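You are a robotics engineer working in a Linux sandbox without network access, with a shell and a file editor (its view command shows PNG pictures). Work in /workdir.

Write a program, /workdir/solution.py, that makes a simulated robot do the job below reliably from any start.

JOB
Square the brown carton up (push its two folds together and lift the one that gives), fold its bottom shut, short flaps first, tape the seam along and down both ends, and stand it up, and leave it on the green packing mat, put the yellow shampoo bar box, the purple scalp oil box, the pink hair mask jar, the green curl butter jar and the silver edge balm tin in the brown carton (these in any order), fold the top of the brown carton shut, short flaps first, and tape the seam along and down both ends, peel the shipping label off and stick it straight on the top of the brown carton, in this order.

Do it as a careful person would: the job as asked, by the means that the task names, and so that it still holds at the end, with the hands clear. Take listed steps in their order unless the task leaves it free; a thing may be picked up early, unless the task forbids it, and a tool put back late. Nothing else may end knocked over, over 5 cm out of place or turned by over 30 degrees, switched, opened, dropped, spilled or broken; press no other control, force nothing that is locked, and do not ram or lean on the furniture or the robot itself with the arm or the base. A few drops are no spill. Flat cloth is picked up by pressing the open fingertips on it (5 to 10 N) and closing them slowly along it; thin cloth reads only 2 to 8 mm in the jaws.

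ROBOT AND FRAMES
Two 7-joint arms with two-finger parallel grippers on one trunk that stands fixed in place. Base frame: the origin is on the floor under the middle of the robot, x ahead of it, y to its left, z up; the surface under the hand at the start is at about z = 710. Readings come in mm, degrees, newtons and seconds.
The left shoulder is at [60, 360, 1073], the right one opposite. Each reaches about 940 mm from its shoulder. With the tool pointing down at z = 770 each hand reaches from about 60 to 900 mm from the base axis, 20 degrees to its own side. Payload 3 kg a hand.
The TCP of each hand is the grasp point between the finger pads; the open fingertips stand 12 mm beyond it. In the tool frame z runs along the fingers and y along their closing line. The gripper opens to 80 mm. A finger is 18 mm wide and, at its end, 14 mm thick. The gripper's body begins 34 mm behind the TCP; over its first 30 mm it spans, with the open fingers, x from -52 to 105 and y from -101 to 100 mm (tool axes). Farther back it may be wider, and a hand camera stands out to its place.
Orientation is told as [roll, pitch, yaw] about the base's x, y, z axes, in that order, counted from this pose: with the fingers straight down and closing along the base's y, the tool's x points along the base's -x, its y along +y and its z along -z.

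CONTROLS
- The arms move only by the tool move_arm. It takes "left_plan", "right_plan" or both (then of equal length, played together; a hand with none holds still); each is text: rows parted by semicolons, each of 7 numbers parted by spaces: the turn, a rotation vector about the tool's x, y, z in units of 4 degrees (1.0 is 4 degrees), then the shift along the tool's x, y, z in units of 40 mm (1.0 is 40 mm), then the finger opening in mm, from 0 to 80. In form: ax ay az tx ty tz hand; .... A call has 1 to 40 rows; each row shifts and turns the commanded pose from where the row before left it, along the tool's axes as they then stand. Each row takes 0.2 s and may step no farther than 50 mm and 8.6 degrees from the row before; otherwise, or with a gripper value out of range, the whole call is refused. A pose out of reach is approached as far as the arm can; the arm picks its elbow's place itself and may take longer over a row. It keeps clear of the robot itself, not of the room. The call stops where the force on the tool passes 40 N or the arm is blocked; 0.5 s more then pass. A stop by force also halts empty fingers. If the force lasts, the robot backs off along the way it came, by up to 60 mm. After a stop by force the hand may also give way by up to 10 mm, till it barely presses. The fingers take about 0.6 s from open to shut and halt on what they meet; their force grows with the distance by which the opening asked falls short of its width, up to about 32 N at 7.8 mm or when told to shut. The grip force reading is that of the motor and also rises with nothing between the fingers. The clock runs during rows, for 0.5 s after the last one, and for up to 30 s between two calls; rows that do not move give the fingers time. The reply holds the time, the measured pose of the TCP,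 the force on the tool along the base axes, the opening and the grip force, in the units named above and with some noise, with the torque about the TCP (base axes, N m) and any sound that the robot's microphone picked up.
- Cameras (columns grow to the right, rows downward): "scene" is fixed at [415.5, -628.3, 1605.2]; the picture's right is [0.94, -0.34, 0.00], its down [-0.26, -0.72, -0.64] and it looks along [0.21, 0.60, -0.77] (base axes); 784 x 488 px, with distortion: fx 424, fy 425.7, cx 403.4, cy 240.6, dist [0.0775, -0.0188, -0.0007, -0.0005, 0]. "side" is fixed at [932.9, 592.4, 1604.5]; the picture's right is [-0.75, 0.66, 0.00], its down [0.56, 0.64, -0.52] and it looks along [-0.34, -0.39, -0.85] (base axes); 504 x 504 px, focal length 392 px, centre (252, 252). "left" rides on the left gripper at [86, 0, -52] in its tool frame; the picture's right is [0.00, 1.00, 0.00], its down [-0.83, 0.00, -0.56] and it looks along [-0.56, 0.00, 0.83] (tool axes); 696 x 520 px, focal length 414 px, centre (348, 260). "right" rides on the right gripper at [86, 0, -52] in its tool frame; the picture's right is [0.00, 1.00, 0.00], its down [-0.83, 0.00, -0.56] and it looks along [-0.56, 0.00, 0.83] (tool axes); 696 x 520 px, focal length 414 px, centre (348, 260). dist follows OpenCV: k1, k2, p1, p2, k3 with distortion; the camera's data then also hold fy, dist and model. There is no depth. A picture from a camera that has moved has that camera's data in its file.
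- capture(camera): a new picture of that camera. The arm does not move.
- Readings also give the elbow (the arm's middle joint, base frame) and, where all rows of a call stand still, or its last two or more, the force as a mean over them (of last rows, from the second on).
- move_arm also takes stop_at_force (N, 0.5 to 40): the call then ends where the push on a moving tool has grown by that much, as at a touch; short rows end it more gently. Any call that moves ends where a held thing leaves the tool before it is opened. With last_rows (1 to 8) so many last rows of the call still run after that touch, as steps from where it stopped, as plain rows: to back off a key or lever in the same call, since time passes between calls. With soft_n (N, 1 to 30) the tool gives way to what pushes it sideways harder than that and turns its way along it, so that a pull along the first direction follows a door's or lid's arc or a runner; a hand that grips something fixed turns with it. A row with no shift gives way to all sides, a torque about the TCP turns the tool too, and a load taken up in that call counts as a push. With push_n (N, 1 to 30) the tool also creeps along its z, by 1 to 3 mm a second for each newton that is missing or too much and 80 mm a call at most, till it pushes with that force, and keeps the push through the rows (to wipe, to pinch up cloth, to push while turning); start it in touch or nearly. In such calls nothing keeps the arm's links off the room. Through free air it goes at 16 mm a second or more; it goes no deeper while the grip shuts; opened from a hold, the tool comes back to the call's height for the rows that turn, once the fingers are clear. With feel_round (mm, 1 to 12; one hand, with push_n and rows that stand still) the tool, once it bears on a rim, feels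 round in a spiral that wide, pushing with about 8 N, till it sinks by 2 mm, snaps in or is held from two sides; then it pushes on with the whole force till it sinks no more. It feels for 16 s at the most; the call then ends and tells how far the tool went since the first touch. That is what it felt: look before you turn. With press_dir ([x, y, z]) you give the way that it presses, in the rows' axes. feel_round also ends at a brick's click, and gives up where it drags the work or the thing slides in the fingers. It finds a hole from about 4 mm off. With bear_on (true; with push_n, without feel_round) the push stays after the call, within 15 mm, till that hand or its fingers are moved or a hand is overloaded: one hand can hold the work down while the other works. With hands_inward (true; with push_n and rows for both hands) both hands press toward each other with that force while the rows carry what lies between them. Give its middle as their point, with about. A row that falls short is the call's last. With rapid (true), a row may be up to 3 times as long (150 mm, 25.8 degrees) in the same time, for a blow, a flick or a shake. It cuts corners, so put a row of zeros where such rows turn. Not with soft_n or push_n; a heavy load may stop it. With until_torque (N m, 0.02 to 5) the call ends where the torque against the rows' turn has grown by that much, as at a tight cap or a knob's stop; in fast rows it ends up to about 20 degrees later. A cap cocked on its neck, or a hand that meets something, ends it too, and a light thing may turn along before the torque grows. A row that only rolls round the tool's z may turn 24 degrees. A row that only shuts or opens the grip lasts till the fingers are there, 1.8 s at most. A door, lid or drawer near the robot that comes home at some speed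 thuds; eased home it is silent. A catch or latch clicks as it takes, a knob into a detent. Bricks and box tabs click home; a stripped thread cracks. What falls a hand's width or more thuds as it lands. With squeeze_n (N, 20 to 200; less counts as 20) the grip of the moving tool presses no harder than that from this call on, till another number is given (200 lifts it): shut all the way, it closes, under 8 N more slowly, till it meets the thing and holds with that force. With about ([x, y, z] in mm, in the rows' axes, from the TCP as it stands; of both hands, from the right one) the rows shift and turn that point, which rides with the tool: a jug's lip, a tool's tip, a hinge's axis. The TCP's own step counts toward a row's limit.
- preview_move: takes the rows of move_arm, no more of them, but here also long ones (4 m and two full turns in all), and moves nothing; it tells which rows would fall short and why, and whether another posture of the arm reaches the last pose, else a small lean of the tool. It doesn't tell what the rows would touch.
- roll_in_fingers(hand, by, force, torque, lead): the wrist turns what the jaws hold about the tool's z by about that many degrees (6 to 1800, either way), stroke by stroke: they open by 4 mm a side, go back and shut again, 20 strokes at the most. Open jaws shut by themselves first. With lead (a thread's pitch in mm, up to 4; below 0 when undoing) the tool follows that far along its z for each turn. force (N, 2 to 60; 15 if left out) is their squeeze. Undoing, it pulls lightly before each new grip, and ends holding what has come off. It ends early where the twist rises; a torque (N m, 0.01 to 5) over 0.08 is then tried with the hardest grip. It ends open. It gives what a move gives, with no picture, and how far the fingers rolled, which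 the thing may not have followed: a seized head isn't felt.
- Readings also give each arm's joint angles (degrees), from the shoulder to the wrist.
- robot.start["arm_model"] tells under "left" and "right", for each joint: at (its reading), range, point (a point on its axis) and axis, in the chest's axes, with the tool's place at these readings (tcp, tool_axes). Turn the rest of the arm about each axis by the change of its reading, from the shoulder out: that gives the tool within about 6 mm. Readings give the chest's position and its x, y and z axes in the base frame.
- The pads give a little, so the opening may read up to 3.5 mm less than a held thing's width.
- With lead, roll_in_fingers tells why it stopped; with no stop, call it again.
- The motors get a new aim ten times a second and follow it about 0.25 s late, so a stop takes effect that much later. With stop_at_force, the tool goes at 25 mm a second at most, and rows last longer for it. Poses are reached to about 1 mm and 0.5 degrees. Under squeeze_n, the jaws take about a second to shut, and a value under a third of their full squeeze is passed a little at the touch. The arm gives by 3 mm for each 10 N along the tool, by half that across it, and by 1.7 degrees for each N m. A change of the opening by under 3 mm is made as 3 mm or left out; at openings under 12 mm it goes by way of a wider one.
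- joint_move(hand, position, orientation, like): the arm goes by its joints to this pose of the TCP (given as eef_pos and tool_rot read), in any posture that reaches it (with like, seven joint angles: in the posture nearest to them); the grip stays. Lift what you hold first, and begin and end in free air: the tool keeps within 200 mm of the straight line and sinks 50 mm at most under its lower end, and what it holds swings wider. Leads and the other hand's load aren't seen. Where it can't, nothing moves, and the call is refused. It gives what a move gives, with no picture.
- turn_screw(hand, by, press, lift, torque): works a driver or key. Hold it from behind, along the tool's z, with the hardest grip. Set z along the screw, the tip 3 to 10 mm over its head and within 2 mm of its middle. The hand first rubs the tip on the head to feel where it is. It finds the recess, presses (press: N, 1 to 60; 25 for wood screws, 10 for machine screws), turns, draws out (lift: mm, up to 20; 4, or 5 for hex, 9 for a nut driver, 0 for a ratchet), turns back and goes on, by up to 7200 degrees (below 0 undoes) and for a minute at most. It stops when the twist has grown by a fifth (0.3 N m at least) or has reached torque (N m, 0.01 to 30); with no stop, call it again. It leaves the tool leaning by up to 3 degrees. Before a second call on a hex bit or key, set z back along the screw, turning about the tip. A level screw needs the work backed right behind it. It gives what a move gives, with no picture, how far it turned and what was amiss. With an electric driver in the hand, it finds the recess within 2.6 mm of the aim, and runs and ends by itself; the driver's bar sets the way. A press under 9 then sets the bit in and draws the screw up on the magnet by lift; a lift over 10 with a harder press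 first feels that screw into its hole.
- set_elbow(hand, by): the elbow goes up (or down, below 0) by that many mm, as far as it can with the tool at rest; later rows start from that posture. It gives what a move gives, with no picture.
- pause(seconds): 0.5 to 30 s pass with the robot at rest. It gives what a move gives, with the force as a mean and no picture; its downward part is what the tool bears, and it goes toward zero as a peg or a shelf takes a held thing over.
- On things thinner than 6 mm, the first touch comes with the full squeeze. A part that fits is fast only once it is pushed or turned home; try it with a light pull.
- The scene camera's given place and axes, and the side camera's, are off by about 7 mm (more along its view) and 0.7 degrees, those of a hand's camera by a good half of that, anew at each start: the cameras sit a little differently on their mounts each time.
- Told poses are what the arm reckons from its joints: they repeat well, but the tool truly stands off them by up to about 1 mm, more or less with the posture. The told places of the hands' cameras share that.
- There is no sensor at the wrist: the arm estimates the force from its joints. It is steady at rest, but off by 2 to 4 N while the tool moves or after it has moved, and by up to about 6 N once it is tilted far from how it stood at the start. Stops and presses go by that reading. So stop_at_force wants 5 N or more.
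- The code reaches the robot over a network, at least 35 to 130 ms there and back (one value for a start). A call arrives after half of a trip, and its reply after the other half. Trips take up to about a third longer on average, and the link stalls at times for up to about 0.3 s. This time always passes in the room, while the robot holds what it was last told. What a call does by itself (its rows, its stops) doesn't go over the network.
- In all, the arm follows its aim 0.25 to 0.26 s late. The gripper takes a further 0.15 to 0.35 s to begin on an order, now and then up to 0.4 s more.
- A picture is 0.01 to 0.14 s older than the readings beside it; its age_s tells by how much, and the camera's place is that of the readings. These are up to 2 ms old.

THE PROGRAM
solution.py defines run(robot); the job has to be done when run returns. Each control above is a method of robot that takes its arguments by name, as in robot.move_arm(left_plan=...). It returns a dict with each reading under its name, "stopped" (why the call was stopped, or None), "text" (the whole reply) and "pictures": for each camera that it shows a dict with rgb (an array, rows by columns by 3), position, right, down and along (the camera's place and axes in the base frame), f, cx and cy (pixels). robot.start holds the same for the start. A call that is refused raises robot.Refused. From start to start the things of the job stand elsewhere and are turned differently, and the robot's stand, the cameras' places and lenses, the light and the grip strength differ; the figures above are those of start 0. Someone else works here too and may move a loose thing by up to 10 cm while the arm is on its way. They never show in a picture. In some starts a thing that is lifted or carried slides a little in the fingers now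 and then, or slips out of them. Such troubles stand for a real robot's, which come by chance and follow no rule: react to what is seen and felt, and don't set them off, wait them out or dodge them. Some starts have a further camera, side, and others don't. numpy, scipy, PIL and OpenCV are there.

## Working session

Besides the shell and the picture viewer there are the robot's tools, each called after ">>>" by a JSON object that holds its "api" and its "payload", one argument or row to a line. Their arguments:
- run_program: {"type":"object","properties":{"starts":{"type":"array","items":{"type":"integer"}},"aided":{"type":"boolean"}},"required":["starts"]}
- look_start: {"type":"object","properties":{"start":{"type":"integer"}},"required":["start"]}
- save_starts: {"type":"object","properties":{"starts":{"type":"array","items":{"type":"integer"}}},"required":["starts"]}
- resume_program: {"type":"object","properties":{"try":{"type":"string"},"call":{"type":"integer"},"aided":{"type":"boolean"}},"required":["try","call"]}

Start 0 reads:
time_s: 0.0
left_eef_pos: [449.3, 367.3, 1016.5]
left_tool_rot: [0.0, 0.0, 0.0]
left_force: [0.0, 0.0, 0.0]
left_moment: [0.0, 0.0, 0.0]
left_opening: 80.1
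left_grasp_force: 0.0
left_joint angles: [-4.1, -23.8, 3.0, 151.8, 1.5, 51.9, -2.3]
left_elbow: [7.9, 352.0, 1395.0]
right_eef_pos: [481.4, -56.3, 965.3]
right_tool_rot: [0.0, 0.1, 0.0]
right_force: [0.0, 0.0, 0.0]
right_moment: [0.0, 0.0, 0.0]
right_opening: 80.1
right_grasp_force: 0.1
right_joint angles: [30.9, 3.3, 4.9, 131.4, -0.4, 45.4, 36.0]
right_elbow: [142.1, -301.7, 1383.9]
chest position: [0.0, 0.0, 1073.2]
chest axes: [[1.0, 0.0, 0.0], [0.0, 1.0, 0.0], [0.0, 0.0, 1.0]]
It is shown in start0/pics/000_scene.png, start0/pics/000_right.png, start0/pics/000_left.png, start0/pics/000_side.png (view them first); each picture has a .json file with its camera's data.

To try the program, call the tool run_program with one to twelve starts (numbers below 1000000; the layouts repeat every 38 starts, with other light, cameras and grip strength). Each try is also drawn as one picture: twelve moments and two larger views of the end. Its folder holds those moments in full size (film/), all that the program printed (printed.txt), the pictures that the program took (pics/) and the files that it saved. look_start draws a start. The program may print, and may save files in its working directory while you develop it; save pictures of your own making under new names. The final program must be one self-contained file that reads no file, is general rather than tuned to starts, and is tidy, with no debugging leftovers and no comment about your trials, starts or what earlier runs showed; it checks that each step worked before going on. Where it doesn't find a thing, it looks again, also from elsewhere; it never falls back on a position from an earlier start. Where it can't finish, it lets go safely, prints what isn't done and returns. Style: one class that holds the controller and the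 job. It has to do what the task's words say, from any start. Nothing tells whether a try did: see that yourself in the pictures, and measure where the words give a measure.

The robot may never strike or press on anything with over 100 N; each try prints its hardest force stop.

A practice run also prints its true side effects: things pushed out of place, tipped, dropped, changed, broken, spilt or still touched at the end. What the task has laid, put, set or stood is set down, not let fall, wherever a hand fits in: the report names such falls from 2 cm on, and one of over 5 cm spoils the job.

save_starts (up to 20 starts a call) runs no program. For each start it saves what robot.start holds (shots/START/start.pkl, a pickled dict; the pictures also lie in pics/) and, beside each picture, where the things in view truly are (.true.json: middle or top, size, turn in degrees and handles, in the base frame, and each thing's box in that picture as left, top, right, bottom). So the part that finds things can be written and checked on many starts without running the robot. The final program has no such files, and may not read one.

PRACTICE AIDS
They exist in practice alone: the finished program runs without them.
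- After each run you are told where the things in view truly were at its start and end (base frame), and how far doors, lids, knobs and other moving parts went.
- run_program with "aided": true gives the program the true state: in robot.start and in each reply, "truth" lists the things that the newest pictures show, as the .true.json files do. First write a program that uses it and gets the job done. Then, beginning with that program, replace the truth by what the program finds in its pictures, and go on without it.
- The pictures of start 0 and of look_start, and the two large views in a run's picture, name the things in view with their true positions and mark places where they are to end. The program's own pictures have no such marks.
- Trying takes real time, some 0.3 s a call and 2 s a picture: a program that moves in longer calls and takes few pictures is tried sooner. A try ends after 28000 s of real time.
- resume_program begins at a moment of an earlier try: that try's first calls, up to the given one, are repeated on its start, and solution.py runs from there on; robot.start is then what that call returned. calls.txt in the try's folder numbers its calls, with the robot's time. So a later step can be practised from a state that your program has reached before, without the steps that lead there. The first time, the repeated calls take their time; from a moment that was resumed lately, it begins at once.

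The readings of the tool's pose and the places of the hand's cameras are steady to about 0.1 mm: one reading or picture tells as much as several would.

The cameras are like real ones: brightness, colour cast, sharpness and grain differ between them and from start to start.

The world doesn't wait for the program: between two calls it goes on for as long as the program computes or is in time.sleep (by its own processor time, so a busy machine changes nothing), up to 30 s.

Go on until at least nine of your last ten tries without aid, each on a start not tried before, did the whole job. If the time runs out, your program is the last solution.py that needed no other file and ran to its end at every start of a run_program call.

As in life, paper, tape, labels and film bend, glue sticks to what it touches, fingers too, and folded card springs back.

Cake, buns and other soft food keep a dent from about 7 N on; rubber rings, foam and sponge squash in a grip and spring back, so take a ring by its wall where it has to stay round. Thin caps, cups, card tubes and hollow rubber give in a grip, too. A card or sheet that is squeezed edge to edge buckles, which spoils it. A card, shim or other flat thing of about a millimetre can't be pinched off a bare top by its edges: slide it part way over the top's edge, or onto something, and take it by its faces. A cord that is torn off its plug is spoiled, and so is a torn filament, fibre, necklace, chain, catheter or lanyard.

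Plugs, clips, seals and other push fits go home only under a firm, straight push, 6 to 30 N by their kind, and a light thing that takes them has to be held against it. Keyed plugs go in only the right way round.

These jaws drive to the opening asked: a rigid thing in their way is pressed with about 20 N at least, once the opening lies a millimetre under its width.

```bash
cd /workdir; ls -laR . | head -60; nproc; free -g; python3 -V; python3 -c "import numpy, scipy, cv2, PIL; print(numpy.__version__, scipy.__version__, cv2.__version__, PIL.__version__)"; cat start0/pics/*.json
```

```text
.:
total 16
drwxr-xr-x  4 agent agent 4096 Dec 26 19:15 .
drwxr-xr-x 22 root  root  4096 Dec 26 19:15 ..
drwxr-xr-x  2 agent agent 4096 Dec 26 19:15 pics
drwxr-xr-x  3 agent agent 4096 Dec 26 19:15 start0

./pics:
total 8
drwxr-xr-x 2 agent agent 4096 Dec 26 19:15 .
drwxr-xr-x 4 agent agent 4096 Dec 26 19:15 ..

./start0:
total 12
drwxr-xr-x 3 agent agent 4096 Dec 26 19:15 .
drwxr-xr-x 4 agent agent 4096 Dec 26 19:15 ..
drwxr-xr-x 2 agent agent 4096 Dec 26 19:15 pics

./start0/pics:
total 1900
drwxr-xr-x 2 agent agent   4096 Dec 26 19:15 .
drwxr-xr-x 3 agent agent   4096 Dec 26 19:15 ..
-rw-r--r-- 1 agent agent    195 Jan  1  1970 000_left.json
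-rw-r--r-- 1 agent agent 472383 Jan  1  1970 000_left.png
-rw-r--r-- 1 agent agent    194 Jan  1  1970 000_right.json
-rw-r--r-- 1 agent agent 448815 Jan  1  1970 000_right.png
-rw-r--r-- 1 agent agent    277 Jan  1  1970 000_scene.json
-rw-r--r-- 1 agent agent 568393 Jan  1  1970 000_scene.png
-rw-r--r-- 1 agent agent    194 Jan  1  1970 000_side.json
-rw-r--r-- 1 agent agent 423095 Jan  1  1970 000_side.png
2
               total        used        free      shared  buff/cache   available
Mem:               3           0           3           0           0           3
Swap:              0           0           0
Python 3.13.15
2.3.5 1.16.1 4.12.0 12.3.0
{"position": [362.7, 367.8, 1069.0], "right": [0.0012, 1.0, -0.0005], "down": [0.8268, -0.0007, 0.5624], "along": [0.5624, -0.0011, -0.8268], "f": 414.2, "cx": 348.0, "cy": 260.0, "age_s": 0.029}{"position": [394.8, -56.5, 1018.0], "right": [0.0006, 1.0, -0.0012], "down": [0.8274, 0.0002, 0.5617], "along": [0.5617, -0.0013, -0.8274], "f": 414.2, "cx": 348.0, "cy": 260.0, "age_s": 0.046}{"position": [415.5, -628.3, 1605.2], "right": [0.9418, -0.3362, 0.0], "down": [-0.2587, -0.7248, -0.6385], "along": [0.2147, 0.6013, -0.7696], "f": 424.0, "cx": 403.4, "cy": 240.6, "fy": 425.7, "dist": [0.0775, -0.0188, -0.0007, -0.0005, 0], "model": "radial", "age_s": 0.101}{"position": [932.9, 592.4, 1604.5], "right": [-0.7547, 0.6561, 0.0], "down": [0.5605, 0.6447, -0.5198], "along": [-0.341, -0.3923, -0.8543], "f": 391.5, "cx": 252.0, "cy": 252.0, "age_s": 0.07}
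```

View /workdir/start0/pics/000_scene.png

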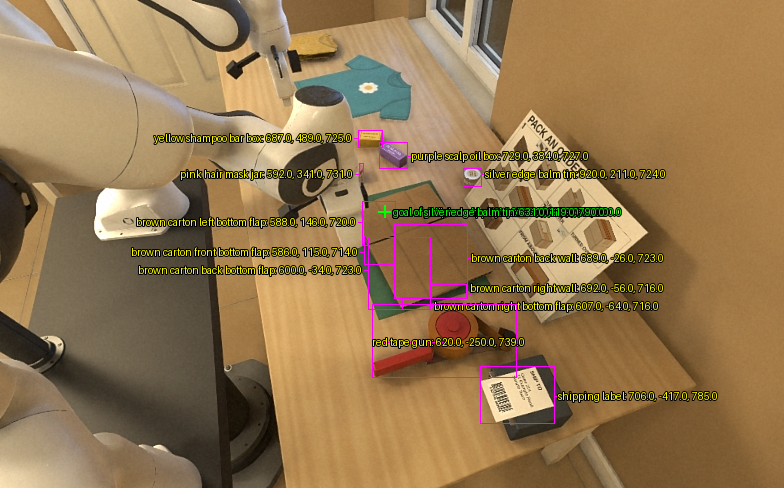

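View /workdir/start0/pics/000_right.png

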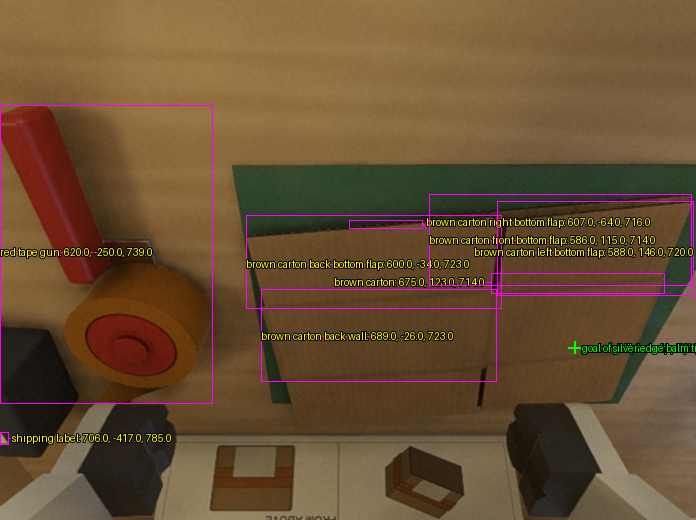

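View /workdir/start0/pics/000_left.png

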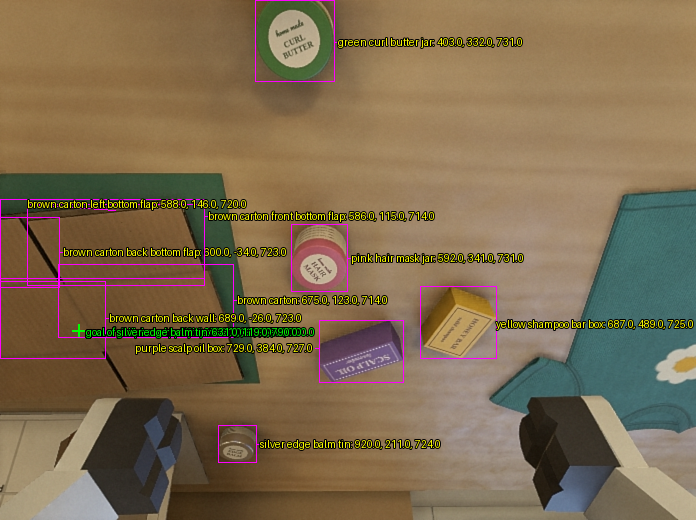

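View /workdir/start0/pics/000_side.png

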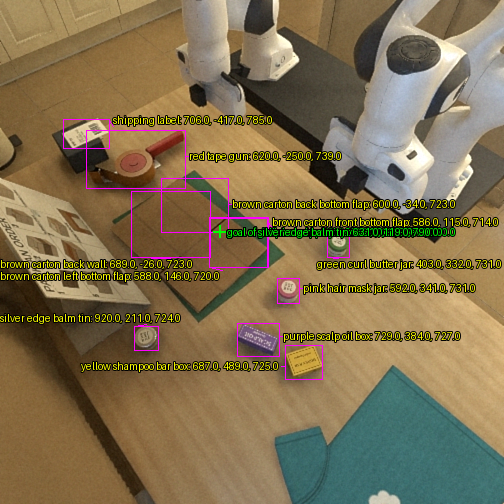

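>>> {"api": "save_starts", "payload": {
  "starts": [0,1,2,3,4,5,6,7,8,9,10,11,12,13,14,15,16,17,18,19]
}}

```text
shots/0: start.pkl, pics/000_scene.true.json, pics/000_right.true.json, pics/000_left.true.json, pics/000_side.true.json
shots/1: start.pkl, pics/000_scene.true.json, pics/000_right.true.json, pics/000_left.true.json, pics/000_side.true.json
shots/2: start.pkl, pics/000_scene.true.json, pics/000_right.true.json, pics/000_left.true.json, pics/000_side.true.json
shots/3: start.pkl, pics/000_scene.true.json, pics/000_right.true.json, pics/000_left.true.json, pics/000_side.true.json
shots/4: start.pkl, pics/000_scene.true.json, pics/000_right.true.json, pics/000_left.true.json, pics/000_side.true.json
shots/5: start.pkl, pics/000_scene.true.json, pics/000_right.true.json, pics/000_left.true.json, pics/000_side.true.json
shots/6: start.pkl, pics/000_scene.true.json, pics/000_right.true.json, pics/000_left.true.json, pics/000_side.true.json
shots/7: start.pkl, pics/000_scene.true.json, pics/000_right.true.json, pics/000_left.true.json, pics/000_side.true.json
shots/8: start.pkl, pics/000_scene.true.json, pics/000_right.true.json, pics/000_left.true.json, pics/000_side.true.json
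shots/9: start.pkl, pics/000_scene.true.json, pics/000_right.true.json, pics/000_left.true.json, pics/000_side.true.json
shots/10: start.pkl, pics/000_scene.true.json, pics/000_right.true.json, pics/000_left.true.json, pics/000_side.true.json
shots/11: start.pkl, pics/000_scene.true.json, pics/000_right.true.json, pics/000_left.true.json, pics/000_side.true.json
shots/12: start.pkl, pics/000_scene.true.json, pics/000_right.true.json, pics/000_left.true.json, pics/000_side.true.json
shots/13: start.pkl, pics/000_scene.true.json, pics/000_right.true.json, pics/000_left.true.json, pics/000_side.true.json
shots/14: start.pkl, pics/000_scene.true.json, pics/000_right.true.json, pics/000_left.true.json, pics/000_side.true.json
shots/15: start.pkl, pics/000_scene.true.json, pics/000_right.true.json, pics/000_left.true.json, pics/000_side.true.json
shots/16: start.pkl, pics/000_scene.true.json, pics/000_right.true.json, pics/000_left.true.json, pics/000_side.true.json
shots/17: start.pkl, pics/000_scene.true.json, pics/000_right.true.json, pics/000_left.true.json, pics/000_side.true.json
shots/18: start.pkl, pics/000_scene.true.json, pics/000_right.true.json, pics/000_left.true.json, pics/000_side.true.json
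shots/19: start.pkl, pics/000_scene.true.json, pics/000_right.true.json, pics/000_left.true.json, pics/000_side.true.json
```

>>> {"api": "save_starts", "payload": {
  "starts": [20,21,22,23,24,25,26,27,28,29,30,31,32,33,34,35,36,37]
}}

```text
shots/20: start.pkl, pics/000_scene.true.json, pics/000_right.true.json, pics/000_left.true.json, pics/000_side.true.json
shots/21: start.pkl, pics/000_scene.true.json, pics/000_right.true.json, pics/000_left.true.json, pics/000_side.true.json
shots/22: start.pkl, pics/000_scene.true.json, pics/000_right.true.json, pics/000_left.true.json, pics/000_side.true.json
shots/23: start.pkl, pics/000_scene.true.json, pics/000_right.true.json, pics/000_left.true.json, pics/000_side.true.json
shots/24: start.pkl, pics/000_scene.true.json, pics/000_right.true.json, pics/000_left.true.json, pics/000_side.true.json
shots/25: start.pkl, pics/000_scene.true.json, pics/000_right.true.json, pics/000_left.true.json, pics/000_side.true.json
shots/26: start.pkl, pics/000_scene.true.json, pics/000_right.true.json, pics/000_left.true.json, pics/000_side.true.json
shots/27: start.pkl, pics/000_scene.true.json, pics/000_right.true.json, pics/000_left.true.json, pics/000_side.true.json
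shots/28: start.pkl, pics/000_scene.true.json, pics/000_right.true.json, pics/000_left.true.json, pics/000_side.true.json
shots/29: start.pkl, pics/000_scene.true.json, pics/000_right.true.json, pics/000_left.true.json, pics/000_side.true.json
shots/30: start.pkl, pics/000_scene.true.json, pics/000_right.true.json, pics/000_left.true.json, pics/000_side.true.json
shots/31: start.pkl, pics/000_scene.true.json, pics/000_right.true.json, pics/000_left.true.json, pics/000_side.true.json
shots/32: start.pkl, pics/000_scene.true.json, pics/000_right.true.json, pics/000_left.true.json, pics/000_side.true.json
shots/33: start.pkl, pics/000_scene.true.json, pics/000_right.true.json, pics/000_left.true.json, pics/000_side.true.json
shots/34: start.pkl, pics/000_scene.true.json, pics/000_right.true.json, pics/000_left.true.json, pics/000_side.true.json
shots/35: start.pkl, pics/000_scene.true.json, pics/000_right.true.json, pics/000_left.true.json, pics/000_side.true.json
shots/36: start.pkl, pics/000_scene.true.json, pics/000_right.true.json, pics/000_left.true.json, pics/000_side.true.json
shots/37: start.pkl, pics/000_scene.true.json, pics/000_right.true.json, pics/000_left.true.json, pics/000_side.true.json
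```

```bash
cd /workdir; ls -la shots/0 shots/0/pics; cat shots/0/pics/000_scene.true.json; echo; python3 -c "
import pickle
s=pickle.load(open('shots/0/start.pkl','rb'))
for k,v in s.items():
    if k=='pictures':
        for c,p in v.items(): print(c,{a:(b.shape if hasattr(b,'shape') else b) for a,b in p.items()})
    else: print(k,':',v)
"
```

```text
shots/0:
total 4004
drwxr-xr-x  3 agent agent    4096 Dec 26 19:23 .
drwxr-xr-x 40 agent agent    4096 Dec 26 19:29 ..
drwxr-xr-x  2 agent agent    4096 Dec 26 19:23 pics
-rw-r--r--  1 agent agent 4086398 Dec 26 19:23 start.pkl

shots/0/pics:
total 1948
drwxr-xr-x 2 agent agent   4096 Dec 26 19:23 .
drwxr-xr-x 3 agent agent   4096 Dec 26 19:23 ..
-rw-r--r-- 1 agent agent    195 Jan  1  1970 000_left.json
-rw-r--r-- 1 agent agent 476726 Jan  1  1970 000_left.png
-rw-r--r-- 1 agent agent   3008 Jan  1  1970 000_left.true.json
-rw-r--r-- 1 agent agent    194 Jan  1  1970 000_right.json
-rw-r--r-- 1 agent agent 466743 Jan  1  1970 000_right.png
-rw-r--r-- 1 agent agent   2956 Jan  1  1970 000_right.true.json
-rw-r--r-- 1 agent agent    277 Jan  1  1970 000_scene.json
-rw-r--r-- 1 agent agent 576546 Jan  1  1970 000_scene.png
-rw-r--r-- 1 agent agent   3078 Jan  1  1970 000_scene.true.json
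-rw-r--r-- 1 agent agent    194 Jan  1  1970 000_side.json
-rw-r--r-- 1 agent agent 428157 Jan  1  1970 000_side.png
-rw-r--r-- 1 agent agent   3047 Jan  1  1970 000_side.true.json
{"time_s": 0.0, "things": [{"name": "brown carton", "centre": [675.0, 123.0, 714.0], "size": [210.0, 101.0, 4.0], "yaw": -85.0, "tilt": 0, "foot_top_z": [712.0, 715.0]}, {"name": "green packing mat", "top": [660.0, 55.0, 712.0], "size": [400.0, 290.0], "yaw": -90.0}, {"name": "yellow shampoo bar box", "centre": [687.0, 489.0, 725.0], "size": [68.0, 50.0, 30.0], "yaw": -23.0, "tilt": 0, "foot_top_z": [710.0, 740.0], "box": [358, 130, 382, 147]}, {"name": "brown carton inside", "top": [631.0, 119.0, 790.0], "size": [198.0, 138.0], "yaw": -85.0}, {"name": "purple scalp oil box", "centre": [729.0, 384.0, 727.0], "size": [90.0, 34.0, 34.0], "yaw": -65.0, "tilt": 0, "foot_top_z": [710.0, 744.0], "box": [379, 142, 407, 168]}, {"name": "pink hair mask jar", "centre": [592.0, 341.0, 731.0], "size": [52.0, 52.0, 42.0], "yaw": 34.0, "tilt": 0, "foot_top_z": [710.0, 752.0], "box": [359, 163, 363, 181]}, {"name": "green curl butter jar", "centre": [403.0, 332.0, 731.0], "size": [52.0, 52.0, 42.0], "yaw": 111.0, "tilt": 0, "foot_top_z": [710.0, 752.0]}, {"name": "silver edge balm tin", "centre": [920.0, 211.0, 724.0], "size": [50.0, 50.0, 28.0], "yaw": 70.0, "tilt": 0, "foot_top_z": [710.0, 738.0], "box": [463, 168, 481, 186]}, {"name": "shipping label", "centre": [706.0, -417.0, 785.0], "size": [76.0, 114.0, 0.0], "yaw": -95.0, "tilt": 0, "foot_top_z": [784.0, 786.0], "box": [480, 366, 554, 423]}, {"name": "brown carton back bottom flap", "centre": [600.0, -34.0, 723.0], "handles": [[574.0, -71.0, 723.0]], "moves": "turns", "axis": [0.09, -1.0, 0.0], "pivot": [638.0, -31.0, 723.0], "now": 0.0, "shut_open":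 [90.0, 0.0], "box": [368, 237, 430, 309]}, {"name": "brown carton right bottom flap", "centre": [607.0, -64.0, 716.0], "handles": [[575.0, -43.0, 716.0]], "moves": "turns", "axis": [-0.09, 1.0, -0.03], "pivot": [645.0, -60.0, 716.0], "now": -0.0, "shut_open": [90.0, 0.0], "box": [402, 297, 430, 309]}, {"name": "brown carton back wall", "centre": [689.0, -26.0, 723.0], "moves": "turns", "axis": [-1.0, -0.09, 0.0], "pivot": [698.0, -130.0, 721.0], "now": 178.0, "shut_open": [90.0, 0.0], "box": [394, 224, 467, 298]}, {"name": "brown carton front bottom flap", "centre": [586.0, 115.0, 714.0], "handles": [[554.0, 146.0, 714.0]], "moves": "turns", "axis": [-0.09, 1.0, 0.0], "pivot": [624.0, 119.0, 714.0], "now": 0.0, "shut_open": [90.0, 0.0], "box": [364, 235, 394, 264]}, {"name": "brown carton right wall", "centre": [692.0, -56.0, 716.0], "moves": "turns", "axis": [-1.0, -0.09, 0.0], "pivot": [685.0, 19.0, 715.0], "now": 2.0, "shut_open": [90.0, 0.0], "box": [431, 284, 466, 298]}, {"name": "brown carton left bottom flap", "centre": [588.0, 146.0, 720.0], "handles": [[560.0, 119.0, 721.0]], "moves": "turns", "axis": [0.09, -1.0, 0.03], "pivot": [626.0, 149.0, 720.0], "now": 0.0, "shut_open": [90.0, 0.0], "box": [362, 201, 395, 245]}, {"name": "red tape gun", "centre": [620.0, -250.0, 739.0], "size": [307.0, 125.0, 58.0], "yaw": 0.0, "tilt": 0, "foot_top_z": [710.0, 768.0], "handles": [[526.0, -267.0, 739.0]], "box": [372, 304, 516, 377]}]}
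stopped : None
text : time_s: 0.0
left_eef_pos: [449.3, 367.3, 1016.5]
left_tool_rot: [0.0, 0.0, 0.0]
left_force: [0.0, 0.0, 0.0]
left_moment: [0.0, 0.0, 0.0]
left_opening: 80.1
left_grasp_force: 0.0
left_joint angles: [-4.1, -23.8, 3.0, 151.8, 1.5, 51.9, -2.3]
left_elbow: [7.9, 352.0, 1395.0]
right_eef_pos: [481.4, -56.3, 965.3]
right_tool_rot: [0.0, 0.1, 0.0]
right_force: [0.0, 0.0, 0.0]
right_moment: [0.0, 0.0, 0.0]
right_opening: 80.1
right_grasp_force: 0.1
right_joint angles: [30.9, 3.3, 4.9, 131.4, -0.4, 45.4, 36.0]
right_elbow: [142.1, -301.7, 1383.9]
chest position: [0.0, 0.0, 1073.2]
chest axes: [[1.0, 0.0, 0.0], [0.0, 1.0, 0.0], [0.0, 0.0, 1.0]]
time_s : 0.0
left_eef_pos : [449.3, 367.3, 1016.5]
left_tool_rot : [0.0, 0.0, 0.0]
left_force : [0.0, 0.0, 0.0]
left_moment : [0.0, 0.0, 0.0]
left_opening : 80.1
left_grasp_force : 0.0
left_joint angles : [-4.1, -23.8, 3.0, 151.8, 1.5, 51.9, -2.3]
left_elbow : [7.9, 352.0, 1395.0]
right_eef_pos : [481.4, -56.3, 965.3]
right_tool_rot : [0.0, 0.1, 0.0]
right_force : [0.0, 0.0, 0.0]
right_moment : [0.0, 0.0, 0.0]
right_opening : 80.1
right_grasp_force : 0.1
right_joint angles : [30.9, 3.3, 4.9, 131.4, -0.4, 45.4, 36.0]
right_elbow : [142.1, -301.7, 1383.9]
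chest position : [0.0, 0.0, 1073.2]
chest axes : [[1.0, 0.0, 0.0], [0.0, 1.0, 0.0], [0.0, 0.0, 1.0]]
scene {'position': (3,), 'right': (3,), 'down': (3,), 'along': (3,), 'f': 424.0, 'cx': 403.4, 'cy': 240.6, 'fy': 425.7, 'dist': (5,), 'model': 'radial', 'age_s': 0.101, 'rgb': (488, 784, 3)}
right {'position': (3,), 'right': (3,), 'down': (3,), 'along': (3,), 'f': 414.2, 'cx': 348.0, 'cy': 260.0, 'age_s': 0.046, 'rgb': (520, 696, 3)}
left {'position': (3,), 'right': (3,), 'down': (3,), 'along': (3,), 'f': 414.2, 'cx': 348.0, 'cy': 260.0, 'age_s': 0.029, 'rgb': (520, 696, 3)}
side {'position': (3,), 'right': (3,), 'down': (3,), 'along': (3,), 'f': 391.5, 'cx': 252.0, 'cy': 252.0, 'age_s': 0.07, 'rgb': (504, 504, 3)}
arm_model : {'left': {'at': [-4.09, -23.78, 3.03, 151.83, 1.54, 51.94, -2.29], 'range': [[-164.0, 164.0], [-99.0, 99.0], [-164.0, 164.0], [6.0, 174.0], [-164.0, 164.0], [-33.0, 179.0], [-209.0, 119.0]], 'point': [[60.0, 360.0, 0.0], [60.0, 360.0, 0.0], [-67.1, 350.9, 289.2], [8.4, 351.9, 322.4], [361.4, 363.7, 150.5], [361.4, 363.7, 150.5], [449.3, 367.2, 43.5]], 'axis': [[0.0, 0.0, -1.0], [-0.0713, 0.9975, 0.0], [0.4021, 0.0288, -0.9151], [-0.023, 0.9995, 0.0213], [-0.7866, -0.0312, 0.6167], [-0.0396, 0.9992, 0.0001], [0.0002, -0.0001, 1.0]], 'slides': [False, False, False, False, False, False, False], 'tcp': [449.3, 367.2, -56.5], 'tool_axes': [[-1.0, 0.0003, 0.0002], [0.0003, 1.0, 0.0001], [-0.0002, 0.0001, -1.0]]}, 'right': {'at': [30.94, 3.31, 4.85, 131.37, -0.37, 45.4, 36.03], 'range': [[-164.0, 164.0], [-99.0, 99.0], [-164.0, 164.0], [6.0, 174.0], [-164.0, 164.0], [-33.0, 179.0], [-209.0, 119.0]], 'point': [[60.0, -360.0, 0.0], [60.0, -360.0, 0.0], [75.6, -350.6, 315.5], [142.4, -302.5, 310.7], [410.4, -108.0, 99.5], [410.4, -108.0, 99.5], [481.5, -56.3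, -7.6]], 'axis': [[0.0, 0.0, 1.0], [-0.5141, 0.8577, 0.0], [0.0495, 0.0297, 0.9983], [-0.5847, 0.8112, 0.0049], [0.575, 0.4186, -0.703], [-0.5884, 0.8086, 0.0003], [-0.0012, -0.0005, -1.0]], 'slides': [False, False, False, False, False, False, False], 'tcp': [481.4, -56.3, -107.6], 'tool_axes': [[-1.0, -0.0002, 0.0012], [-0.0002, 1.0, -0.0005], [-0.0012, -0.0005, -1.0]]}}
```

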